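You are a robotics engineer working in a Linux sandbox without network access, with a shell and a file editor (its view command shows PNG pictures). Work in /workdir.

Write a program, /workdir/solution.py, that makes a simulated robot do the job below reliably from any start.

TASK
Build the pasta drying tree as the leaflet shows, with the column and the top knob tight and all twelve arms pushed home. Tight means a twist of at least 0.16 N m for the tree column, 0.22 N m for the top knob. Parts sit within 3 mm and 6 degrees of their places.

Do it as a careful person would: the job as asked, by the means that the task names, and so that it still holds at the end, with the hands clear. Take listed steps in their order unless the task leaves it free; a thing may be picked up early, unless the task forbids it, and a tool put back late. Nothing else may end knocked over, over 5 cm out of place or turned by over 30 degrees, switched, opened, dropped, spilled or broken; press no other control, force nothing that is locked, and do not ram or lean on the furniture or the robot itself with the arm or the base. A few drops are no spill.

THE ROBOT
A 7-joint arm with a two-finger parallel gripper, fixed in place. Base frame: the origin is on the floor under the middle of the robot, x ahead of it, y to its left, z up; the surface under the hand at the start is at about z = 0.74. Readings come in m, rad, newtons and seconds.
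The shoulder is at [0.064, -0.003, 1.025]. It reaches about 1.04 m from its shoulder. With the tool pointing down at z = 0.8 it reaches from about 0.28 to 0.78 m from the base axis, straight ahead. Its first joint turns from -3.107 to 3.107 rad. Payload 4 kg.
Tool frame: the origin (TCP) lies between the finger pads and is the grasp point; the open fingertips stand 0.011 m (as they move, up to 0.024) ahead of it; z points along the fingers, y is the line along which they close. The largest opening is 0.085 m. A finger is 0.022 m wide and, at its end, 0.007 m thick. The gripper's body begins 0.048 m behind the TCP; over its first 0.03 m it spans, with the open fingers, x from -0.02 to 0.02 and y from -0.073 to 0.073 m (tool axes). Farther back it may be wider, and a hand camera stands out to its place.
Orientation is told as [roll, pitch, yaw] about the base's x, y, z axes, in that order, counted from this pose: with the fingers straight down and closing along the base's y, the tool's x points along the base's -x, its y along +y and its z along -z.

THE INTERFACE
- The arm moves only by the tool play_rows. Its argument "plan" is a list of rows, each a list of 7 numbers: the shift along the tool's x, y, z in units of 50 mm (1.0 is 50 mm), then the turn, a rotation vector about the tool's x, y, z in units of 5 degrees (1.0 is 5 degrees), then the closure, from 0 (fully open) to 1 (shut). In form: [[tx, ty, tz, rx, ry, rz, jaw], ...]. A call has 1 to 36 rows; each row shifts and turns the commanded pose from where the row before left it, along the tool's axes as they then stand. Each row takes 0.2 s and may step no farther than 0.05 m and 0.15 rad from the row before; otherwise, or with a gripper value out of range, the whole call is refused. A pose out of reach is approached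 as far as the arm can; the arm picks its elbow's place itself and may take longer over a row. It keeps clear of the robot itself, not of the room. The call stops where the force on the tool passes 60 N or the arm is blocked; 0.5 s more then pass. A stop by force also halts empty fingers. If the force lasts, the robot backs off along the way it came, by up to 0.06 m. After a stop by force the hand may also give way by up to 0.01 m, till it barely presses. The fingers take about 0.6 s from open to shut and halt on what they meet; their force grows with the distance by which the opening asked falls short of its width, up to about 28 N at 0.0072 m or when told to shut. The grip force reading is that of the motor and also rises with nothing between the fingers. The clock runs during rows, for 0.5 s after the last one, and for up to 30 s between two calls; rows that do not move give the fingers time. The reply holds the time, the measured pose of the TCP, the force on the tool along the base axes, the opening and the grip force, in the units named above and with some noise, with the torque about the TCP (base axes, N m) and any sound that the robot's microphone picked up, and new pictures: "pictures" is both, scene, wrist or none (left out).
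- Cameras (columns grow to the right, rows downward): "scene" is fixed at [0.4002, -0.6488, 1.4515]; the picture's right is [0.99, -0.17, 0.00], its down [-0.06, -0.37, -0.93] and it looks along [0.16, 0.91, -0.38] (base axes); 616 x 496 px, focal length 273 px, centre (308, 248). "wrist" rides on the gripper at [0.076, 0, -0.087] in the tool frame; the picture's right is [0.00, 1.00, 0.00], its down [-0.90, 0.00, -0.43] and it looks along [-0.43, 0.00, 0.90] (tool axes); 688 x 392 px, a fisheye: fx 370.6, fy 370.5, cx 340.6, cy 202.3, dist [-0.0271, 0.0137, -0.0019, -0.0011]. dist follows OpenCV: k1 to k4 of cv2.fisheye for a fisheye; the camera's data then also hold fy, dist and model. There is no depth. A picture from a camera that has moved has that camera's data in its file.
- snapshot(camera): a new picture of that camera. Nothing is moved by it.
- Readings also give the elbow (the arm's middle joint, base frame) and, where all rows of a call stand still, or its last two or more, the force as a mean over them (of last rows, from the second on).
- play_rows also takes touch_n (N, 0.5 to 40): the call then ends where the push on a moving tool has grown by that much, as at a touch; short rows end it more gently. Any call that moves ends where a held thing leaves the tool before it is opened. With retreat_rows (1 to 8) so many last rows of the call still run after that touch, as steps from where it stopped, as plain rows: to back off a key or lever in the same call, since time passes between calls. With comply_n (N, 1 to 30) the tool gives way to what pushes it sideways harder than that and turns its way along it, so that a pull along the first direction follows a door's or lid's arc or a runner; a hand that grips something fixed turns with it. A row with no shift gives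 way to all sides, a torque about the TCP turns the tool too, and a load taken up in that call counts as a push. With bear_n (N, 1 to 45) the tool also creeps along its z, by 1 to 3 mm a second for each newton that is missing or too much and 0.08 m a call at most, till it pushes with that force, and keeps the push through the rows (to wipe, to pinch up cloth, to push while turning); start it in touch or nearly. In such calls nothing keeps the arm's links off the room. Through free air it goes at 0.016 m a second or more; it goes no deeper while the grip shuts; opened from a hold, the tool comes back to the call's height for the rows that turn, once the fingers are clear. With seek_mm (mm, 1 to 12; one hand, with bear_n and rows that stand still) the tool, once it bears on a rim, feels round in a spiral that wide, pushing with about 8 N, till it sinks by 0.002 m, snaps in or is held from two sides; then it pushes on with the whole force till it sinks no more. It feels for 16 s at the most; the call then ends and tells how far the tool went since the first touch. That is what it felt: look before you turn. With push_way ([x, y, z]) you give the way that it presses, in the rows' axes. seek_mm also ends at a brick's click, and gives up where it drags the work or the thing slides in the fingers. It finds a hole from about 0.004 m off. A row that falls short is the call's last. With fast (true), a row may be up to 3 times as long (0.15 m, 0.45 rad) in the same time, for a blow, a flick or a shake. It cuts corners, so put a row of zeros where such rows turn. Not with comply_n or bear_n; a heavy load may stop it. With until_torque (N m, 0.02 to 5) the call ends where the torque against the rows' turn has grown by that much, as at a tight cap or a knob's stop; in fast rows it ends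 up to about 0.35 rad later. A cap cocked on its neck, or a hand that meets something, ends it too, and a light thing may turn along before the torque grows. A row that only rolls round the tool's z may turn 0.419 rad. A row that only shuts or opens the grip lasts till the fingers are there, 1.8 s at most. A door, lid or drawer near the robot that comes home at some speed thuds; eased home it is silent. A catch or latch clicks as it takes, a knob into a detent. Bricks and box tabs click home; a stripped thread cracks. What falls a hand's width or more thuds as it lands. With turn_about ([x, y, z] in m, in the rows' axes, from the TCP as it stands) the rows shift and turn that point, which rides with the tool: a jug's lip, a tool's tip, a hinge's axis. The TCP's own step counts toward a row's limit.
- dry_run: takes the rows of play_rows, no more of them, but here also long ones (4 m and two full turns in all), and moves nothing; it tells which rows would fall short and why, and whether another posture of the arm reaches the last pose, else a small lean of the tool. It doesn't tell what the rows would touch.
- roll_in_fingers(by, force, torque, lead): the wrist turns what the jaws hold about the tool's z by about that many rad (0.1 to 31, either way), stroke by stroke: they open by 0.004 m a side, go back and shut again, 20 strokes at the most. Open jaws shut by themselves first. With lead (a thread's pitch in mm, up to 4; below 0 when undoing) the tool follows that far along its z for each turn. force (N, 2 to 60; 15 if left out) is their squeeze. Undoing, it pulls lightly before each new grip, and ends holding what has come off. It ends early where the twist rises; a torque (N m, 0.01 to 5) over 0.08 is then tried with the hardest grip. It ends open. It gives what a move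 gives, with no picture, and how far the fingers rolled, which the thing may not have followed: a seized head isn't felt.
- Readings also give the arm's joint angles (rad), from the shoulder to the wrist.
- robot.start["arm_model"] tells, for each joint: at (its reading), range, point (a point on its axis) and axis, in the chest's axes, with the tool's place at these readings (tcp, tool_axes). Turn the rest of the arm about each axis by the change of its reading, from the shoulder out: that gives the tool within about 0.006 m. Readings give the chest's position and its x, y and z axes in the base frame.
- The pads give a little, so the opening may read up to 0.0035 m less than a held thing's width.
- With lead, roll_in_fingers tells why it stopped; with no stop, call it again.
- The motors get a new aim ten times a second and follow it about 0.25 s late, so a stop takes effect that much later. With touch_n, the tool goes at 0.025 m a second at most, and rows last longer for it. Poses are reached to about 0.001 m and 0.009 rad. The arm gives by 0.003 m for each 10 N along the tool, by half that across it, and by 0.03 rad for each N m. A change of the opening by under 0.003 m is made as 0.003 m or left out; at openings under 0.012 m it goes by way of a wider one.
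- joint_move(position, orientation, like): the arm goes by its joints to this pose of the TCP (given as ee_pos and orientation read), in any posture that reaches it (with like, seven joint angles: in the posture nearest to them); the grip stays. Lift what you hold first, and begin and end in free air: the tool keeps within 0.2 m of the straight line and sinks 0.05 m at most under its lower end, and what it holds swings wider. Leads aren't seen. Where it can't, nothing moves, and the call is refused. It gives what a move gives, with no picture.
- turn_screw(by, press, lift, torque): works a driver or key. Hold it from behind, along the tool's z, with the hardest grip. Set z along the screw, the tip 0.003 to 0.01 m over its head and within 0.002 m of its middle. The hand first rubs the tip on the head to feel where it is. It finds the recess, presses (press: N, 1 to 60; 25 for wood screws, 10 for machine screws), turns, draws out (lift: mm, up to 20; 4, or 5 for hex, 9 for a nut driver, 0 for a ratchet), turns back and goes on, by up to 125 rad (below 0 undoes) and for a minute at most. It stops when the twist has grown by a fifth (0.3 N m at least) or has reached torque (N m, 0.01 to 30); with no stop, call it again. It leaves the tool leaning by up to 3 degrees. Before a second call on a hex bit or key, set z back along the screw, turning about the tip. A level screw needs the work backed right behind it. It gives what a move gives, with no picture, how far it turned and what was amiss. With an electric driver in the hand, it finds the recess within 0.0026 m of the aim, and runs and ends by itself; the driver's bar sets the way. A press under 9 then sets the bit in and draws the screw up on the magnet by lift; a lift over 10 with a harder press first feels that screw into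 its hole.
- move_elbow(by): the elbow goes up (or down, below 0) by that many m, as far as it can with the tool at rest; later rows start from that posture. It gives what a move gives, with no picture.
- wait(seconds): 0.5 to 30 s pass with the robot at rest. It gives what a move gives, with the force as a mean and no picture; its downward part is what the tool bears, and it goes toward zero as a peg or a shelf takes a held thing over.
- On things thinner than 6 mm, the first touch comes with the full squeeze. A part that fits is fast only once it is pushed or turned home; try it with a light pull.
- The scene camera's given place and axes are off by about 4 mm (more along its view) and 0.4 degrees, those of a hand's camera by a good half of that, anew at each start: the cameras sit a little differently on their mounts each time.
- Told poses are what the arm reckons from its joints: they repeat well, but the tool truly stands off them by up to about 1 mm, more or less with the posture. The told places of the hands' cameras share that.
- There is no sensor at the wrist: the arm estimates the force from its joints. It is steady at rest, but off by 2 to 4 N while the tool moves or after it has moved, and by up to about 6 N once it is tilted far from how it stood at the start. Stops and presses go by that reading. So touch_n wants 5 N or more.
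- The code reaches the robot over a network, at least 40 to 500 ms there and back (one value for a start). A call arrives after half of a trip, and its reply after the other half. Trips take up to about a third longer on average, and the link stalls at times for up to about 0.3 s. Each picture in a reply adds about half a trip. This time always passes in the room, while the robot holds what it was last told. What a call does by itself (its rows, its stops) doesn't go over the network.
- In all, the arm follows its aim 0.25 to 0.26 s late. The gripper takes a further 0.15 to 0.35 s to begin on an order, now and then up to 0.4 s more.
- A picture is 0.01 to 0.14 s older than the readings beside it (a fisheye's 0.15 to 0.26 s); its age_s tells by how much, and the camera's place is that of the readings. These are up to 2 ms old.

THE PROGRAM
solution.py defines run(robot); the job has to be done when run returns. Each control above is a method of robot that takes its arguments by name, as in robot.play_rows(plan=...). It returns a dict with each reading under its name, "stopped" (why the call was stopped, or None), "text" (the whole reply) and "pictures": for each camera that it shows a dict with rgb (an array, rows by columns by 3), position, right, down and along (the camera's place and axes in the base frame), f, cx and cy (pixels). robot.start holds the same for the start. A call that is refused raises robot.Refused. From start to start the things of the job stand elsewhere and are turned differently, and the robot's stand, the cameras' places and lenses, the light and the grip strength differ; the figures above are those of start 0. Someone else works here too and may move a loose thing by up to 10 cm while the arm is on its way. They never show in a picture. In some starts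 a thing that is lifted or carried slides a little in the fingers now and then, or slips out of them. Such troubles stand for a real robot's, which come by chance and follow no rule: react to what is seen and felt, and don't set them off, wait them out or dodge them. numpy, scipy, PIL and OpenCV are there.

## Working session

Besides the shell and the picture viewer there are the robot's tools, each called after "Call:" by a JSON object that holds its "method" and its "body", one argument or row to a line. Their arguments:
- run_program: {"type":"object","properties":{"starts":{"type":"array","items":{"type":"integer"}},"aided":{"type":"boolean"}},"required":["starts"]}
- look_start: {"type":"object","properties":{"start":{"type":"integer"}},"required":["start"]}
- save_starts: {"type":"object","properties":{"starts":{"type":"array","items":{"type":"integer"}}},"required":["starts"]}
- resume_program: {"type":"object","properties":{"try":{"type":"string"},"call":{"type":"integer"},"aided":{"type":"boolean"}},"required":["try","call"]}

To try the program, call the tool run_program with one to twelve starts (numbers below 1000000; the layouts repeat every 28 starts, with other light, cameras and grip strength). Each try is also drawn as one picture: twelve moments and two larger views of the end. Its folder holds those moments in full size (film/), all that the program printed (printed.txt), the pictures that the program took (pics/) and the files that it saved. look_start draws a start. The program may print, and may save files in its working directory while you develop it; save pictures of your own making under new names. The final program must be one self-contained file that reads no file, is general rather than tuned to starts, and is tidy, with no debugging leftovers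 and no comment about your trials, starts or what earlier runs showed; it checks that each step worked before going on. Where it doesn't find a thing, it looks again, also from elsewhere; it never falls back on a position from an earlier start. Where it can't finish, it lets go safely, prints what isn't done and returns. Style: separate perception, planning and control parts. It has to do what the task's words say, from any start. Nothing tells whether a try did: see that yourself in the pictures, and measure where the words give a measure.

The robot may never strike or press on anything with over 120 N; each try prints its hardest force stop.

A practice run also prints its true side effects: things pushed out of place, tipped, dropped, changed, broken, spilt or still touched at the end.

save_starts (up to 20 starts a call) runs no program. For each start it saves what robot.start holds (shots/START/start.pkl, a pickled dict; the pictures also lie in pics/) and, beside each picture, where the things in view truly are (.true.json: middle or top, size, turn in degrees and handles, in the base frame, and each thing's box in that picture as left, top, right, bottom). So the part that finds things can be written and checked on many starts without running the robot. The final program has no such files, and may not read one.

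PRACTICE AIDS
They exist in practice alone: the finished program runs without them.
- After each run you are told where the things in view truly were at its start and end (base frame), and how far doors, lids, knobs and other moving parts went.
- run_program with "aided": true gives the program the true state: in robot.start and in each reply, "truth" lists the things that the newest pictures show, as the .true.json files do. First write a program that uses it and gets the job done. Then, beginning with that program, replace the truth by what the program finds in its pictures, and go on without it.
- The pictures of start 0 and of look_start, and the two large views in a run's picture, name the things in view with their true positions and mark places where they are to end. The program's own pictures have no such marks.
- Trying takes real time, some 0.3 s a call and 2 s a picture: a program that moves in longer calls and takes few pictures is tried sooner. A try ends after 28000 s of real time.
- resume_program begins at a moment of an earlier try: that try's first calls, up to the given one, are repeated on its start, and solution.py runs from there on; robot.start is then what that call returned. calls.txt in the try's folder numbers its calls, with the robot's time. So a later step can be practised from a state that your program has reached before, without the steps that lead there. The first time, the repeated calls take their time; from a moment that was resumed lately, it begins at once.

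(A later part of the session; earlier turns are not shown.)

```bash
cd /workdir && cat src/60_control.py src/70_looking.py
```

```text
# ======================================================================================
# Control: rows for the arm and the fingers
# ======================================================================================

class Arm:
    """Turns poses and paths into rows and keeps the latest readings."""

    SHIFT_UNIT, TURN_UNIT, MAX_ROWS = 0.05, np.radians(5), 36

    def __init__(self, robot):
        self.robot = robot
        self.kin = Kinematics(robot.start)
        self.planner = PathPlanner(self.kin)
        self.closure = 0.0
        self.read(robot.start)
        self.aim = self.pose

    def read(self, reply):
        self.reply = reply
        self.pose = Pose(np.array(reply["ee_pos"]),
                         Rotation.from_euler("xyz", reply["orientation"]).as_matrix() @ TOOL_DOWN)
        self.opening = reply["width"]
        self.force = np.array(reply["force"])
        return reply

    def posture(self):
        """The elbow-up posture for the present pose, on the winding that the wrist really has."""
        q = self.kin.inverse(self.pose)
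        roll = self.reply["joint angles"][6]
        q[5] = roll + wrap(q[5] - roll)
        return q

    def play(self, poses, **options):
        """Steps the commanded pose through the poses; returns why it stopped early, or None."""
        for first in range(0, len(poses), self.MAX_ROWS):
            rows = []
            for pose in poses[first:first + self.MAX_ROWS]:
                shift = self.aim.local(pose.p) / self.SHIFT_UNIT
                turn = turn_vector(self.aim.R.T @ pose.R) / self.TURN_UNIT
                rows.append([float(v) for v in (*shift, *turn, self.closure)])
                self.aim = pose
            reply = self.read(self.robot.play_rows(plan=rows, **options))
            shift, turn = self.aim.gap(self.pose)
            if reply["stopped"] or shift > 0.015 or turn > 0.05:
                self.aim = self.pose
                return reply["stopped"] or FELL_SHORT
        return None

    def line(self, start, goal, step=0.04, turn=0.13):
        """Poses along the straight line, at most one step apart."""
        shift, angle = start.gap(goal)
        count = int(max(1, np.ceil(shift / step), np.ceil(angle / turn)))
        return [start.towards(goal, (i + 1) / count) for i in range(count)]

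    def push(self, goal, step=0.003, **options):
        """Goes straight towards a goal at which something may be in the way."""
        return self.play(self.line(self.aim, goal, step) + [goal], **options)

    def move(self, goal, step=0.02):
        """Goes straight to a goal through free air."""
        if stop := self.play(self.line(self.aim, goal, step) + [goal]):
            raise Trouble(f"a straight move was stopped: {stop}")
        self.aim = self.aim.towards(self.pose, 0.6)

    def travel(self, goal, obstacles, load=None, opening=None):
        """Goes to the goal round the obstacles; load is spheres for a held thing."""
        spheres = hand_spheres(max(self.opening, opening or 0.0))
        if load is not None:
            spheres = np.vstack([spheres, load])
        q_goal = self.kin.inverse(goal)
        if self.kin.margin(q_goal) < -0.06:
            raise NoWay("a pose is out of reach")
        if opening is not None:
            self.closure = self.closure_for(opening)
        for _ in range(3):
            self.keep_elbow_up()
            legs = self.planner.plan(self.posture(), q_goal, spheres, obstacles)
            if legs is None:
                raise NoWay("there is no clear path to a pose")
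            stop = self.play(self.paced(legs, goal))
            if stop not in (None, FELL_SHORT):
                raise Trouble(f"the arm was stopped on its way: {stop}")
            self.aim = self.aim.towards(self.pose, 0.6)
            if self.pose.gap(goal)[0] < 0.008 and stop is None:
                return
        raise NoWay("the arm fell short of a pose")

    def paced(self, legs, goal):
        """Row poses along dense legs, with a rest at each corner."""
        poses = []
        for leg in legs:
            shifts = np.linalg.norm(np.diff(leg.p, axis=0), axis=1) / 0.04
            turns = np.linalg.norm(turn_vector(leg.R[1:] @ np.swapaxes(leg.R[:-1], 1, 2)), axis=1) / 0.13
            effort = np.r_[0, np.cumsum(np.maximum(shifts, turns))]
            for mark in np.linspace(0, effort[-1], int(np.ceil(effort[-1])) + 1)[1:]:
                index = np.interp(mark, effort, np.arange(len(effort)))
                low = min(int(index), len(effort) - 2)
                pose = leg[low].towards(leg[low + 1], index - low)
                poses += self.line(poses[-1] if poses else self.aim, pose, 0.049, 0.148)
            poses += poses[-1:]
        return poses[:-1] + self.line(poses[-1] if poses else self.aim, goal) + [goal]

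    def keep_elbow_up(self, slack=0.09):
        """Paths are planned for the elbow at its highest, but it drifts aside as the arm moves."""
        if np.linalg.norm(self.kin.forward(self.posture())[0] - self.reply["elbow"]) > slack:
            self.read(self.robot.move_elbow(by=0.3))
            self.aim = self.aim.towards(self.pose, 0.6)

    @staticmethod
    def closure_for(opening):
        return float(np.clip(1 - opening / MAX_OPENING, 0, 1))

    def grip(self, opening):
        self.closure = self.closure_for(opening)
        self.play([self.aim])
        return self.opening

    def roll(self, angle, pitch):
        """Rolls the held thing clockwise in the fingers; they end a little open."""
        reply = self.read(self.robot.roll_in_fingers(by=angle, force=20, torque=0.1, lead=1000 * pitch))
        self.aim, self.closure = self.pose, self.closure_for(self.opening)
        return reply

    def picture(self):
        """A picture of the hand camera, taken once the arm is at rest."""
        self.play([self.aim], pictures="wrist")
        return self.reply["pictures"]["wrist"]


# ======================================================================================
# Control: looking
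# ======================================================================================

class Eyes:
    """Takes the hand camera to where it is needed and keeps the scene up to date."""

    SWEEP_STEP, SWEEP_HEIGHT, SAFE_HEIGHT = np.radians(17), 1.175, 1.04
    SWEEPS = ((0.52, 0.0, 0.0), (0.44, 0.5, 0.35), (0.56, 0.25, -0.3), (0.38, 0.75, 0.0))

    def __init__(self, arm):
        self.arm, self.kin, self.camera = arm, arm.kin, HandCamera()
        self.scene = self.planner = None
        self.bearings, self.sweeps = [], itertools.cycle(self.SWEEPS)

    def look(self):
        picture = self.arm.picture()
        if self.camera.table_tint is None:
            self.camera.learn_tint([picture])
        return View(self.camera, picture, self.arm.opening)

    def look_from(self, poses, costs, held=None, opening=None):
        """A view from the best of the poses that can be reached."""
        load = held and held.spheres()
        for pose in self.planner.best_viewpoints(stack(poses), np.array(costs), opening or self.arm.opening, load)[:4]:
            try:
                self.arm.travel(pose, self.scene.obstacles(), load, opening)
            except NoWay:
                continue
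            return self.look()
        raise NoWay("there is no room to look from")

    def look_at(self, point, side, lean, distance, held=None, across=(0.0,)):
        """A view of the point, as nearly as there is room from this side, with this lean and from so far."""
        options = list(itertools.product(np.radians(np.arange(-180, 180, 15)), (0, -0.2, 0.2, -0.45), (0, 0.05, 0.11), across))
        poses = [aimed_at(point, side + a, lean + b, distance + c, across=d) for a, b, c, d in options]
        return self.look_from(poses, [abs(a) + 1.5 * abs(b) + 4 * c for a, b, c, _ in options], held)

    def look_down_on(self, point, turn, distance):
        """A view from straight above, with the camera on this side as seen from the robot."""
        options = list(itertools.product(np.radians(np.arange(-150, 151, 15)), (0.3, 0.15, 0.45), (0, 0.05, 0.12, 0.2)))
        poses = [aimed_at(point, self.kin.bearing_of(point) + a, -b, distance + c, b) for a, b, c in options]
        return self.look_from(poses, [abs(a - turn) + abs(b - 0.3) + 8 * c for a, b, c in options], opening=MAX_OPENING)

    def station(self, at, distance, twist, height):
        return holding(CAMERA_PLACE, at_height(self.kin.shoulder + distance * heading(at), height),
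                       tool_axes(at - np.pi / 2 + twist))

    def first_sweep(self):
        """Views along an arc over the table: to the left, then to the right, as far as the table goes."""
        arm, views = self.arm, []
        arm.move(Pose(at_height(arm.pose.p, max(arm.pose.p[2], self.SAFE_HEIGHT + 0.06)), arm.pose.R))
        first, (distance, _, twist) = self.kin.bearing_of(arm.pose.p), next(self.sweeps)
        for steps, ahead in ((range(8), (0.45, 2.0)), (range(-1, -8, -1), (-1.0, 0.08))):
            for at in first + self.SWEEP_STEP * np.array(steps):
                arm.travel(self.station(at, distance, twist, self.SWEEP_HEIGHT), [Wall(self.SAFE_HEIGHT * UP, UP)])
                views.append(self.look())
                self.bearings.append(at)
                seen = wrap(self.kin.bearing_of(table_points(views[-1:], self.kin.shoulder)) - at)
                if np.sum((seen > ahead[0]) & (seen < ahead[1])) < 200:
                    break
        self.camera.learn_tint([view.picture for view in views])
        return [View(self.camera, view.picture, MAX_OPENING) for view in views]

    def sweep(self):
        """Views along the arc again, each time from somewhere else."""
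        distance, phase, twist = next(self.sweeps)
        height = max([self.SWEEP_HEIGHT] + [part.reversed().p[2] + 0.14 for part in self.scene.mounted])
        bearings, views = np.sort(self.bearings) + (phase - 0.5) * self.SWEEP_STEP, []
        for at in bearings[::1 if self.kin.bearing_of(self.arm.pose.p) < bearings.mean() else -1]:
            with contextlib.suppress(NoWay):
                poses = [self.station(at, distance - less, twist, height) for less in (0, 0.06)]
                views.append(self.look_from(poses, (0, 0.5), opening=MAX_OPENING))
        if not views:
            raise Trouble("there is no way to look over the table")
        return views

    def survey(self):
        """Finds the table and all that is on it, and the camera's mounting error."""
        views, shoulder = self.first_sweep(), self.kin.shoulder
        table = find_table(views, shoulder)
        leaflet = find_leaflet(views, table)
        self.scene = Scene(shoulder, table, leaflet, [])
        self.planner = GraspPlanner(self.kin, self.scene)
        self.scene.racks = find_racks([view.without(self.scene.screens()) for view in views], table)
        finder = Finder(views, self.scene)
        self.calibrate(finder.standing(BASE)[:1] + finder.standing(HUB)[:3], views)
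        self.take_stock(views)
        while not self.scene.of_kind(COLUMN) and len(views) < 3 * len(self.bearings):
            views += self.sweep()
            self.take_stock(views)
        if not self.scene.of_kind(COLUMN):
            raise Trouble("the column was not found")
        close = [self.look_down_on(self.scene.base.middle, turn, distance)
                 for turn, distance in ((-2.2, 0.33), (-1.6, 0.22), (0.0, 0.22), (1.6, 0.22), (2.2, 0.33))]
        self.calibrate([self.scene.base] + self.scene.of_kind(HUB) + self.scene.of_kind(SPACER), views + close)
        self.take_stock(views)

    def calibrate(self, parts, views):
        fit = OutlineFit(parts, [sliding(0.01)] * len(parts), views, calibrate=True)
        fit.run(0.012)
        fit.run(0.004)

    def take_stock(self, views):
        """Finds the racks, the base and the parts that are still loose."""
        scene = self.scene
        scene.racks = find_racks([view.without(scene.screens()) for view in views], scene.table) or scene.racks
        finder = Finder(views, scene)
        if scene.mounted:
            self.follow_tree(views)
        elif bases := finder.standing(BASE):
            scene.base = bases[0]
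        else:
            raise Trouble("the base was not found")
        scene.loose = []
        for kind, count in KIT.items():
            if left := count - len(scene.built(kind)):
                scene.loose += (finder.arms() if kind is ARM else finder.standing(kind))[:left]

    def follow_tree(self, views):
        """Finds the base under the tree, wherever it stands now."""
        bases = Finder(views, replace(self.scene, mounted=[])).standing(BASE, 0.35)
        if bases and level_distance(bases[0].middle, self.scene.base.middle) > 0.004:
            self.scene.move_tree(bases[0].middle - self.scene.base.middle)

    def refit(self, part, views):
        """A better estimate of a loose part, which takes its place in the scene."""
        views = [view.without([thing for thing in self.scene.mounted if thing.middle[2] > part.middle[2]]) for view in views]
        ways = sliding(0.005) if part.standing else floating(part, (0.005, 0.005, 0.003), 0.04)
        better = fitted(part, ways, views, 0.007)
        trace("refit", part.kind.name, better.support, (better.middle - part.middle) * 1e3, better.middle)
        if better.support < (0.4 if part.kind is ARM else 0.55):
            raise Trouble(f"the {part.kind.name} is no longer where it was seen")
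        self.scene.loose[self.scene.loose.index(part)] = better
        return better

    def locate_base(self):
        """Measures the bare base from above."""
        scene = self.scene
        view = self.look_down_on(scene.base.middle, wrap(self.arm.posture()[5]), 0.22)
        base = fitted(scene.base, sliding(0.005), [view.without(scene.of_kind(COLUMN))], 0.006)
        trace("base", base.support, (base.middle - scene.base.middle) * 1e3)
        if base.support < 0.6:
            raise Trouble("the base is no longer where it was seen")
        scene.base = base

    def locate_tree(self, views, deviation=0.002, hidden=()):
        """Measures where the tree's axis stands, by the outline of the column and what is stacked on it."""
        scene = self.scene
        tree = stacked(scene.built(COLUMN, HUB, SPACER))
        found = fitted(tree, sliding(deviation), [view.without([*scene.built(ARM), *hidden]) for view in views], 0.006)
        trace("tree", found.support, (found.pose.p - tree.pose.p) * 1e3, found.pose.p)
        if found.support < 0.5:
            raise Trouble("the tree is no longer where it was seen")
        scene.move_tree(found.pose.p - tree.pose.p)

    def locate_rod(self, view, held):
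        """Measures where the rod's top stands, from a view over the held part."""
        scene = self.scene
        rod = Part(ROD, upright(scene.on_axis(stack_height(0))))
        view = view.without([held.part(self.arm.pose)] + scene.built(HUB, SPACER))
        found = fitted(rod, sliding(0.001), [view], 0.004)
        trace("rod", found.support, (found.pose.p - rod.pose.p) * 1e3)
        if found.support > 0.5:
            scene.move_tree(found.pose.p - rod.pose.p)
        return found.support > 0.5

    def measure_yaw(self, hub, views):
        """Turns the hub in the scene to where its holes are seen; returns whether they were."""
        turn, contrast = hole_yaw(hub, views)
        trace("yaw", np.degrees(turn), contrast, np.degrees(bearing(hub.pose.R[:, 0]) + turn) % 90)
        if contrast > 0.2:
            hub.pose = hub.pose @ spin(turn)
        return contrast > 0.2

    def check_held(self, held, view):
        """The held part as the view shows it; it may have slid or tipped between the pads."""
        tool = self.arm.pose
        expected = held.part(tool)
        across, along, forward = tool.R.T[[1, 0, 2]]
        lever = expected.middle - tool.p
        ways = np.c_[freedom([0.002 * along, 0.002 * forward]), 0.05 * np.r_[np.cross(across, lever), across]]
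        found = fitted(expected, ways, [view], 0.006)
        shift = max(np.linalg.norm(found.pose.p - expected.pose.p), np.linalg.norm(found.reversed().p - expected.reversed().p))
        trace("held", held.kind.name, support(expected, [view]), found.support, tool.R.T @ (found.pose.p - expected.pose.p) * 1e3,
              np.degrees(turn_vector(found.pose.R @ expected.pose.R.T) @ across))
        return held
```

```bash
cd /workdir && cat src/80_hands.py src/90_job.py exp/trace.py
```

```text
# ======================================================================================
# Control: handling the parts
# ======================================================================================

class Hands:
    """Picks parts up, fits them and lets them go."""

    def __init__(self, arm, eyes):
        self.arm, self.eyes, self.scene, self.planner = arm, eyes, eyes.scene, eyes.planner
        self.held = None

    def go(self, pose, opening=None):
        self.arm.travel(pose, self.scene.obstacles(), self.held and self.held.spheres(), opening)
        if self.held:
            self.feel_grip()

    def feel_grip(self):
        kind = self.held.kind
        if abs(self.arm.opening - kind.grip_width + 0.001) > 0.004:
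            self.held = None
            raise Trouble(f"the fingers are {self.arm.opening * 1000:.0f} mm apart and do not hold the {kind.name}")

    def fetch(self, kind, targets):
        """Picks up a part of this kind with a grasp that suits one of the targets."""
        placing = self.planner.placing_table(kind, targets)
        pick = self.planner.next_pick(kind, placing, self.arm.posture())
        if pick is None:
            raise Trouble(f"no {kind.name} is found where it can be picked up")
        self.pick_up(self.examined(pick))

    def examined(self, pick):
        """Goes to the start of the pick and corrects it by close views of the part."""
        kind, views = pick.part.kind, []
        start = pick.tool.advanced(-self.planner.BACK_OFF)
        if not pick.part.standing:
            options = list(itertools.product((-0.09, 0.09, -0.06, 0.06), (0.02, 0.07, 0.14)))
            poses = [start.shifted(aside * start.R[:, 1] + rise * UP) for aside, rise in options]
            costs = [3 * (rise - abs(aside)) for aside, rise in options]
            views.append(self.eyes.look_from(poses, costs, opening=open_width(kind)))
        elif kind is HUB and start.axis[2] < -0.85:
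            views.append(self.eyes.look_at(pick.part.middle, bearing(start.R[:, 0]), 0.5, 0.17))
        self.go(start, open_width(kind))
        views.append(self.eyes.look())
        pick = pick.following(self.eyes.refit(pick.part, views))
        if self.planner.pick_ease(pick.part, stack([pick.tool]))[0] < -0.5:
            raise Trouble(f"there is no room for the fingers at the {kind.name}")
        if kind is HUB and not self.eyes.measure_yaw(pick.part, views):
            raise Trouble("the holes of the hub are not seen")
        return pick

    def pick_up(self, pick):
        arm, part = self.arm, pick.part
        self.approach(pick.tool)
        error = pick.tool.inverse() @ arm.pose
        grasp = pick.grasp @ Pose(error.p * (1, 0, 1), about(1, turn_vector(error.R)[1]))
        arm.grip(0)
        self.held = Held(part.kind, part.pose.inverse() @ pick.frame @ grasp if part.kind is HUB else grasp)
        self.feel_grip()
        self.scene.loose.remove(part)
        arm.move(arm.aim.shifted(self.planner.LIFT * UP), step=0.012)
        self.feel_grip()

    def approach(self, pose):
        """Brings the open fingers round a part, the last stretch ready to stop at a touch."""
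        self.arm.move(pose.advanced(-0.035))
        if self.arm.push(pose, step=0.005, touch_n=9) and self.arm.pose.gap(pose)[0] > 0.003:
            self.arm.move(pose.advanced(-0.05))
            raise Trouble("the fingers met something on their way to a part")

    def let_go(self, kind):
        """Opens the fingers and draws them back."""
        self.held = None
        self.arm.grip(open_width(kind))
        self.arm.move(self.arm.aim.advanced(-self.planner.RETREAT), step=0.012)

    def bring(self, targets):
        """Carries the held part to the way in of a target; returns the target and the part's pose there."""
        for target, frame in self.planner.placings(self.held, targets, self.arm.posture())[:6]:
            with contextlib.suppress(NoWay):
                self.go((frame @ self.held.grasp).shifted(target.way_out))
                return target, frame
        raise Trouble(f"the {self.held.kind.name} cannot be brought to its place as it is held")

    def foot(self):
        return self.held.part(self.arm.pose).pose.p

    def put_aside(self):
        """Sets the held part down on a free spot of the table."""
        arm, held = self.arm, self.held
        _, frame = self.bring(self.planner.free_places(held.kind, arm.pose.p))
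        arm.move((frame @ held.grasp).shifted(0.012 * UP), step=0.012)
        arm.push((frame @ held.grasp).shifted(0.0005 * UP), step=0.002, touch_n=6)
        self.let_go(held.kind)
        self.scene.loose.append(Part(held.kind, frame, 1.0))

    def find_post(self, frame, top, depth):
        """Lowers the held part until the post with this top is in its bore; returns its tool pose at the frame."""
        arm, grasp = self.arm, self.held.grasp
        along = unit(np.cross(UP, arm.pose.R[:, 1]))
        for offset in search_offsets(along, np.cross(UP, along), 0.0018, 2):
            seated = (frame @ grasp).shifted(offset)
            above = seated.shifted((top + 0.004 - frame.p[2]) * UP)
            arm.move(above)
            arm.push(above.shifted(-(0.004 + depth) * UP), step=0.002, touch_n=6)
            self.feel_grip()
            trace("peck", offset * 1e3, (self.foot()[2] - top) * 1e3, arm.force)
            if self.foot()[2] < top - 0.0045:
                return seated
            arm.move(above)
        raise Trouble(f"the {self.held.kind.name} does not go on its post")

    def on_rod(self, target, depth):
        """Starts the held part on the rod; returns its pose at the target and the tool's pose for that."""
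        _, frame = self.bring([target])
        view = self.eyes.look()
        self.held = self.eyes.check_held(self.held, view)
        self.eyes.locate_rod(view, self.held)
        frame = Pose(self.scene.on_axis(frame.p[2]), frame.R)
        return frame, self.find_post(frame, stack_height(0) + ROD.length, depth)

    def slide_on(self, target):
        """Puts the held hub or spacer over the rod and lowers it onto the stack."""
        kind = self.held.kind
        frame, seated = self.on_rod(target, 0.012)
        for _ in range(3):
            if not self.arm.push(seated.shifted(0.002 * UP), step=0.005, touch_n=9):
                break
        trace("slid", (self.foot() - frame.p) * 1e3, self.arm.force)
        self.let_go(kind)
        self.scene.mounted.append(Part(kind, frame))

    def turning_grip(self, part, grasps, turn):
        """The best frame and grasp for turning a mounted part by this angle; earlier grasps are preferred."""
        frames, holds = turned_frames(part.pose, ())[None], stack(grasps)[:, None]
        stations = [((frames @ spin(share * turn) @ holds).advanced(back), open_width(part.kind))
                    for share in (0, 0.5, 1) for back in (0, -self.planner.RETREAT)]
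        ease = self.planner.ease(stations, [part])
        roll = self.arm.kin.inverse(frames @ holds)[..., 5]
        score = ease - 0.03 * np.abs(roll - self.arm.posture()[5]) - 0.1 * np.arange(len(grasps))[:, None]
        hold, frame = np.unravel_index(np.argmax(np.where(ease > 0, score, -np.inf)), ease.shape)
        if ease[hold, frame] <= 0:
            raise Trouble(f"there is no room to turn the {part.kind.name}")
        return frames[0, frame], grasps[hold]

    def turn_hub(self, hub, turn):
        """Turns a hub that sits on the rod."""
        holds = [grasp(HUB, lean, -0.005, level, high)
                 for lean, level in ((1.4, 0.013), (1.2, 0.01), (1.0, 0.007), (0.8, 0.004)) for high in (False, True)]
        frame, hold = self.turning_grip(hub, holds, turn)
        self.go((frame @ hold).advanced(-self.planner.RETREAT), open_width(HUB))
        self.approach(frame @ hold)
        self.arm.grip(0)
        self.arm.play([frame @ spin(angle) @ hold for angle in np.linspace(0, turn, int(abs(turn) / 0.06) + 2)[1:]])
        self.let_go(HUB)
        hub.pose = hub.pose @ spin(turn)

    def run_down(self, most):
        """Rolls what the upright fingers hold down its thread, until the twist rises or by most."""
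        arm, rolled = self.arm, 0.0
        while rolled < most:
            arm.keep_elbow_up(0.05)
            reply = arm.roll(min(max(most - rolled, 1.0), 12.0), THREAD_PITCH)
            trace("rolled", reply["text"].split("chest axes")[1].split("\n")[1:], arm.pose.p)
            rolled += max(reply["fingers rolled"], 1.0)
            if reply["stopped"]:
                return

    def tighten(self, part, holds, torque, stroke, strokes):
        """Turns a part slowly, grip after grip, until twice in a row a short turn meets the torque."""
        arm, firm = self.arm, 0
        frame, hold = self.turning_grip(part, holds, -stroke)
        self.go((frame @ hold).advanced(-self.planner.RETREAT), open_width(part.kind))
        self.approach(frame @ hold)
        for _ in range(strokes):
            if abs(arm.grip(0) - part.kind.grip_width + 0.001) > 0.004:
                break
            stop = arm.play([frame @ spin(-angle) @ hold for angle in np.arange(0.04, stroke, 0.04)], until_torque=torque + 0.08)
            turned = -turn_vector(arm.pose.R @ (frame @ hold).R.T)[2]
            trace("tighten", turned, stop, arm.reply["ft_torque"], arm.force)
            firm = firm + 1 if stop and stop != FELL_SHORT and turned < 0.35 else 0
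            if firm == 2:
                self.let_go(part.kind)
                return
            arm.grip(open_width(part.kind))
            arm.play([frame @ spin(-angle) @ hold for angle in np.linspace(turned, 0, int(abs(turned) / 0.1) + 2)[1:]])
        self.let_go(part.kind)
        raise Trouble(f"the {part.kind.name} does not get tight")

    def plug_in(self, frame):
        """Feels for the hole with the tip of the held arm and pushes the arm to the bottom of it."""
        arm, way = self.arm, frame.axis
        for offset in search_offsets(np.cross(UP, way), UP, 0.002, 2):
            home = (frame @ self.held.grasp).shifted(offset)
            outside = home.shifted((HUB.radius + 0.004 - HOLE_BOTTOM) * way)
            arm.move(outside, step=0.008)
            lag = self.press(home, way, HUB.radius - 0.006 - HOLE_BOTTOM)
            trace("probe", offset * 1e3, lag * 1e3, arm.force)
            if lag < 0.0018:
                break
            arm.move(outside, step=0.008)
        else:
            raise Trouble("the arm does not find its hole")
        self.press(home, way, 0.003, step=0.004)
        for depth in (-0.004, -0.006, -0.008, -0.011):
            lag = self.press(home, way, depth)
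            trace("home", depth * 1e3, lag * 1e3, arm.force)
            if lag > 0.002:
                break
        arm.push(home.shifted((depth + lag - 0.001) * way))
        self.let_go(ARM)

    def press(self, home, way, distance, step=0.002):
        """Aims so far before home along the way; returns how far the tool stays behind its aim."""
        goal = home.shifted(distance * way)
        self.arm.push(goal, step)
        return float((self.arm.pose.p - goal.p) @ way)


# ======================================================================================
# The job
# ======================================================================================

class Job:
    """The steps of the leaflet. Each can be begun again after trouble."""

    ATTEMPTS, YAW_TOLERANCE = 6, np.radians(2)

    def __init__(self, arm, eyes):
        self.arm, self.eyes, self.scene, self.hands = arm, eyes, eyes.scene, Hands(arm, eyes)

    def steps(self):
        yield "setting the column on its stud", self.set_column
        yield "screwing the column down", self.spin_column
        yield "tightening the column", self.tighten_column
        for level, name in enumerate(("bottom", "middle", "top")):
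            yield f"fitting the {name} hub", functools.partial(self.fit_hub, level)
            yield f"fitting the {name} spacer", functools.partial(self.fit_spacer, level)
        yield "staggering the hubs", self.stagger_hubs
        yield "screwing the knob on", self.screw_knob
        yield "tightening the knob", self.tighten_knob
        for level, name in enumerate(("bottom", "middle", "top")):
            for count in range(4):
                yield f"fitting arm {count + 1} of the {name} hub", functools.partial(self.fit_arm, level, count)

    def work(self):
        """Does the steps in their order; returns the names of those that are not done."""
        steps = list(self.steps())
        for index, (name, step) in enumerate(steps):
            trace("STEP", name)
            if not self.persist(name, step):
                return [name for name, _ in steps[index:]]
        return []

    def persist(self, name, step):
        for attempt in range(self.ATTEMPTS):
            try:
                if attempt:
                    self.recover()
                step()
                return True
            except Trouble as trouble:
                print(f"Trouble while {name}: {trouble}.")
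                trace("TROUBLE", trouble)
        return False

    def recover(self):
        if self.hands.held:
            self.hands.put_aside()
        self.eyes.take_stock(self.eyes.sweep())

    def set_column(self):
        hands, top = self.hands, TABLE_Z + BASE_HEIGHT
        self.eyes.locate_base()
        target = Target(upright(self.scene.on_axis(top)), 0.04 * UP)
        hands.fetch(COLUMN, [target])
        _, frame = hands.bring([target])
        hands.held = self.eyes.check_held(hands.held, self.eyes.look())
        hands.find_post(frame, top + STUD_HEIGHT, FREE_DROP)
        hands.let_go(COLUMN)
        self.scene.mounted.append(Part(COLUMN, frame.shifted((STUD_HEIGHT - FREE_DROP) * UP)))

    def spin_column(self):
        hands, column = self.hands, self.scene.mounted[0]
        frame, hold = hands.turning_grip(column, [grasp(ROD, 0.0, 0.0, COLUMN.length - 0.035)], -1.5)
        start = frame @ hold
        hands.go(start.advanced(-0.06), 0.04)
        hands.approach(start)
        hands.run_down(32)
        hands.let_go(ROD)
        column.pose = upright(self.scene.on_axis(TABLE_Z + BASE_HEIGHT))

    def tighten_column(self):
        column = self.scene.mounted[0]
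        self.hands.tighten(column, [grasp(COLUMN, lean, -0.009, 0.07) for lean in (0.85, 0.7, 1.1)], COLUMN_TORQUE + 0.06, 0.9, 20)
        self.look_at_tree(column.pose.advanced(0.09).p)

    def look_at_tree(self, point):
        """Measures the tree from two sides; returns the views."""
        side = bearing(self.arm.pose.R[:, 0])
        turn = -1.2 * np.sign(self.arm.posture()[5])
        views = [self.eyes.look_at(point, side + offset, 0.6, 0.2) for offset in (0, turn)]
        self.eyes.locate_tree(views, 0.004)
        return views

    def rod_target(self, z, yaw=None):
        return Target(upright(self.scene.on_axis(z), yaw or 0.0), (stack_height(0) + ROD.length + 0.025 - z) * UP, yaw is not None)

    def fit_hub(self, level):
        hubs = self.scene.built(HUB)
        if len(hubs) == level:
            yaw = bearing(hubs[-1].pose.R[:, 0]) + HUB_STAGGER if hubs else self.eyes.planner.first_hub_yaw()
            target = self.rod_target(stack_height(level), yaw)
            self.hands.fetch(HUB, [target])
            self.hands.slide_on(target)
        view = self.eyes.look()
        self.eyes.locate_tree([view], 0.001)
        self.eyes.measure_yaw(self.scene.built(HUB)[-1], [view])

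    def fit_spacer(self, level):
        if len(self.scene.built(SPACER)) == level:
            target = self.rod_target(stack_height(level) + HUB.length)
            self.hands.fetch(SPACER, [target])
            self.hands.slide_on(target)
        self.eyes.locate_tree([self.eyes.look()], 0.001)

    def stagger_hubs(self):
        """Turns the hubs until each stands 30 degrees on from the one below."""
        hubs = self.scene.built(HUB)
        for _ in range(5):
            views = self.look_at_tree(hubs[1].middle)
            if not all([self.eyes.measure_yaw(hub, views) for hub in hubs]):
                raise Trouble("the holes of a hub are not seen")
            yaws = np.array([bearing(hub.pose.R[:, 0]) for hub in hubs])
            errors = wrap(yaws - yaws[0] - HUB_STAGGER * np.arange(3), np.pi / 2)
            errors -= np.median(errors)
            wrong = np.flatnonzero(np.abs(errors) > self.YAW_TOLERANCE)
            if not len(wrong):
                return
            self.hands.turn_hub(hubs[wrong[0]], -errors[wrong[0]])
        raise Trouble("the hubs do not stay staggered")

    def screw_knob(self):
        hands = self.hands
        target = self.rod_target(stack_height(3))
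        hands.fetch(KNOB, [target])
        frame, _ = hands.on_rod(target, FREE_DROP)
        hands.held = None
        self.scene.mounted.append(Part(KNOB, frame))
        hands.run_down(50)
        hands.let_go(KNOB)

    def tighten_knob(self):
        self.hands.tighten(self.scene.built(KNOB)[0], [grasp(KNOB, 0.0, 0.0, KNOB_CENTRE - 0.012)], KNOB_TORQUE, 1.4, 20)
        views = self.look_at_tree(self.scene.built(HUB)[1].middle)
        for hub in self.scene.built(HUB):
            self.eyes.measure_yaw(hub, views)

    def free_holes(self, hub):
        arms = self.scene.built(ARM)
        return [hole for hole in hole_targets(hub.pose) if all(arm.distance(hole.pose.advanced(0.03).p) > 0.01 for arm in arms)]

    def fit_arm(self, level, count):
        hands, eyes, hub = self.hands, self.eyes, self.scene.built(HUB)[level]
        hands.fetch(ARM, self.free_holes(hub))
        options = eyes.planner.placings(hands.held, self.free_holes(hub), self.arm.posture())
        if not options:
            raise Trouble("the arm cannot be brought to a hole as it is held")
        way = options[0][0].pose.axis
        view = eyes.look_at(hub.middle, bearing(way), 0.5, 0.22, hands.held, (-0.35, 0.35))
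        hands.feel_grip()
        hands.held = eyes.check_held(hands.held, view)
        eyes.locate_tree([view], 0.0015, [hands.held.part(self.arm.pose)])
        eyes.measure_yaw(hub, [view.without([hands.held.part(self.arm.pose)])])
        _, frame = hands.bring([max(self.free_holes(hub), key=lambda hole: hole.pose.axis @ way)])
        hands.plug_in(frame)
        mouth = frame.advanced(HUB.radius - HOLE_BOTTOM).p
        arm = Part(ARM, frame.turned(mouth, ARM_DROOP * np.cross(UP, frame.axis)))
        self.scene.mounted.append(arm)
        found = fitted(arm, freedom([0.003 * frame.axis], [0.02 * UP]), [eyes.look()], 0.005)
        trace("fitted arm", found.support, arm.pose.local(found.reversed().p) * 1e3)


def run(robot):
    arm = Arm(robot)
    eyes = Eyes(arm)
    eyes.survey()
    left = Job(arm, eyes).work()
    print("Not done: " + "; ".join(left) + "." if left else "The tree is built.")


import os, pickle, io, sys
np.set_printoptions(precision=4, suppress=True, linewidth=250)
_S = dict(robot=None, calls=0, time=0, truth=None, eyes=None, job=None)
class _P(pickle.Pickler):
    def persistent_id(s, o):
        if isinstance(o, type) and globals().get(o.__name__) is o and o.__module__ == Pose.__module__: return ('c', o.__name__)
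        if isinstance(o, Kind) and globals().get(o.name.upper()) is o: return ('c', o.name.upper())
def _state():
    e, j = _S['eyes'], _S['job']
    if e is None: return None
    b = io.BytesIO()
    _P(b).dump(dict(scene=e.scene, camera=e.camera, kin=e.kin, bearings=e.bearings, held=j and j.hands.held, aim=e.arm.aim, closure=e.arm.closure))
    return b.getvalue()
def trace(*a):
    def f(v):
        if isinstance(v, (float, np.floating)): return f"{v:.2f}"
        if isinstance(v, np.ndarray): return str(np.round(v, 4 if np.abs(v).max() < 1.3 and a[0] in ('refit', 'tree', 'rolled') else 1))
        return str(v)[:200]
    with open('trace.txt', 'a') as o: o.write(f"[{_S['calls']} {_S['time']:.0f}s] " + ' '.join(map(f, a)) + '\n')
    if a[0] in ('STEP', 'TROUBLE'):
        with open('states.pkl', 'ab') as o: pickle.dump((_S['calls'], str(a[1]), _state()), o)
class _Spy:
    def __init__(s, r): s.r = r; s.start = r.start; s.Refused = r.Refused
    def __getattr__(s, n):
        def call(**k):
            before = _state() if k.get('pictures') else None
            r = getattr(s.r, n)(**k); _S['calls'] += 1; _S['time'] = r['time']
            odd = [l.split(';')[0] for l in r['text'].split('\n') if l.split(':')[0] not in ('time','ee_pos','orientation','force','ft_torque','width','grip_force','joint angles','elbow','chest position','chest axes','truth','mean force','joints allow a turn about the tool\'s z of') and not l.startswith('picture') and l.strip() and n != 'roll_in_fingers' and not (n == 'move_elbow' and l.startswith('out of reach')) and 'torque grew' not in l]
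            if odd: trace('   !', n, ' | '.join(odd))
            with open('calls.pkl', 'ab') as o:
                pickle.dump(dict(n=n, i=_S['calls'], k={a: b for a, b in k.items() if a != 'plan'}, rows=len(k.get('plan', ())), r={a: b for a, b in r.items() if a != 'pictures'}, state=before, pic={a: b for a, b in r['pictures']['wrist'].items() if a != 'rgb'} if r.get('pictures') else None), o)
            return r
        return call
def _keep(cls, key):
    init = cls.__init__
    def new(self, *a, **k):
        init(self, *a, **k); _S[key] = self
    cls.__init__ = new
_keep(Eyes, 'eyes'); _keep(Job, 'job')
_run = run
def run(robot):
    _run(_Spy(robot))
```

```bash
cd /workdir && cat tmp/rundbg.py tmp/t_stuck.py; ls runs | tail -15; ls tmp exp
```

```text
import sys; sys.path.insert(0,'/workdir/tmp')
import pickle, io, glob
import lib
from lib import *
from dbg import canvas, dots, draw, crop, mont
np.set_printoptions(precision=4,suppress=True,linewidth=200)
class _U(pickle.Unpickler):
    def persistent_load(s,pid): return getattr(lib,pid[1])
def thaw(b): return None if b is None else _U(io.BytesIO(b)).load()
def stream(f):
    out=[]
    try:
        with open(f,'rb') as h:
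            while True: out.append(pickle.load(h))
    except (EOFError,FileNotFoundError): pass
    return out
class Run:
    def __init__(s,name):
        s.dir=sorted(glob.glob(f'/workdir/runs/{name}*'))[0]
        s.calls={c['i']:c for c in stream(s.dir+'/calls.pkl')}
        s.states=stream(s.dir+'/states.pkl')
        s.pics=[i for i,c in s.calls.items() if c['pic']]
        s.files=dict(zip(s.pics,sorted(glob.glob(s.dir+'/pics/*_wrist.png'),key=lambda f:int(f.split('/')[-1].split('_')[0]))[1:]))
    def pose(s,i):
        r=s.calls[i]['r']; return Pose(np.array(r['ee_pos']),Rotation.from_euler('xyz',r['orientation']).as_matrix()@TOOL_DOWN)
    def state(s,i):
        c=s.calls.get(i)
        if c and c.get('state'): return thaw(c['state'])
        return thaw([b for k,_,b in s.states if k<=i][-1])
    def picture(s,i):
        p=dict(s.calls[i]['pic']); p['rgb']=cv2.imread(s.files[i])[...,::-1].copy(); return p
    def view(s,i,camera=None):
        return View(camera or s.state(i)['camera'],s.picture(i),s.calls[i]['r']['width'])
    def truth(s,i,name=''):
        return [t for t in s.calls[i]['r'].get('truth',[]) if name in t['name']]
    def arm(s,i):
        st=s.state(i); a=Arm.__new__(Arm); a.kin=st['kin']; a.planner=PathPlanner(a.kin); a.closure=st['closure']; a.read(s.calls[i]['r']); a.aim=a.pose; return a
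import sys; sys.path.insert(0,'/workdir/tmp')
from rundbg import *
for name,key in (('041_start0','cannot be brought'),('041_start1','no clear path'),('041_start1','cannot be brought'),('041_start2','cannot be brought'),('041_start3','cannot be brought')):
    r=Run(name); i,msg,b=[s for s in r.states if key in s[1]][0]; st=thaw(b); sc,kin,held=st['scene'],st['kin'],st['held']
    a=r.arm(i); q=a.posture(); sph=hand_spheres(a.opening)
    if held: sph=np.vstack([sph,held.spheres()])
    print(name,i,msg,'q',q.round(2),'margin',kin.margin(q).round(2),'gap',kin.gaps(q[None],sph,sc.obstacles()))
    print('   ',[(type(o).__name__ if not isinstance(o,Part) else o.kind.name,round(float(g),4)) for o in sc.obstacles() if (g:=kin.gaps(q[None],sph,[o])[0])<0.03])
    for d in [(0,0,.03),(0,0,.08)]:
        qq=kin.inverse(a.pose.shifted(np.array(d))); print('   up',d,kin.margin(qq).round(2),kin.gaps(qq[None],sph,sc.obstacles()))
    if held:
        gp=GraspPlanner(kin,sc); hub=sc.built(HUB)[0]; arms=sc.built(ARM)
        holes=[hole for hole in hole_targets(hub.pose) if all(arm.distance(hole.pose.advanced(0.03).p) > 0.01 for arm in arms)]
        for t,f in gp.placings(held,holes,q)[:3]:
            goal=(f@held.grasp).shifted(t.way_out); qg=kin.inverse(goal)
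            print('   goal',qg.round(2),kin.gaps(qg[None],sph,sc.obstacles()),a.planner.plan(q,qg,sph,sc.obstacles()) is not None)
r=Run('041_start2')
for i in range(93,99): c=r.calls[i]; print(i,c['rows'],c['r']['width'],c['r']['grip_force'],c['r']['ee_pos'],c['r']['force'])
for i in range(694,706): c=r.calls[i]; print(i,c['rows'],c['r']['width'],c['r']['grip_force'],c['r']['ee_pos'],c['r']['force'])
038_start7
038_start8
038_start9
039_start0
039_start1
039_start2
039_start3
039_start4
039_start5
039_start6
040_start0
041_start0
041_start1
041_start2
041_start3
exp:
calib.py
common.py
e1.py
e10.py
e11.py
e12.py
e13.py
e14.py
e15.py
e16.py
e17.py
e18.py
e19.py
e2.py
e20.py
e3.py
e4.py
e5.py
e6.py
e7.py
e8.py
e9.py
survey.py
trace.py

tmp:
a.png
b.png
data.py
dbg.py
explib.py
geo.py
lib.py
mont.py
mosaic.py
rundbg.py
scene0.pkl
scene1.pkl
scene10.pkl
scene11.pkl
scene12.pkl
scene13.pkl
scene2.pkl
scene3.pkl
scene4.pkl
scene5.pkl
scene6.pkl
scene7.pkl
scene8.pkl
scene9.pkl
t_cal.py
t_cal2.py
t_feas.py
t_feas2.py
t_held.py
t_holes.py
t_ins.py
t_prof.py
t_scene.py
t_stuck.py
```

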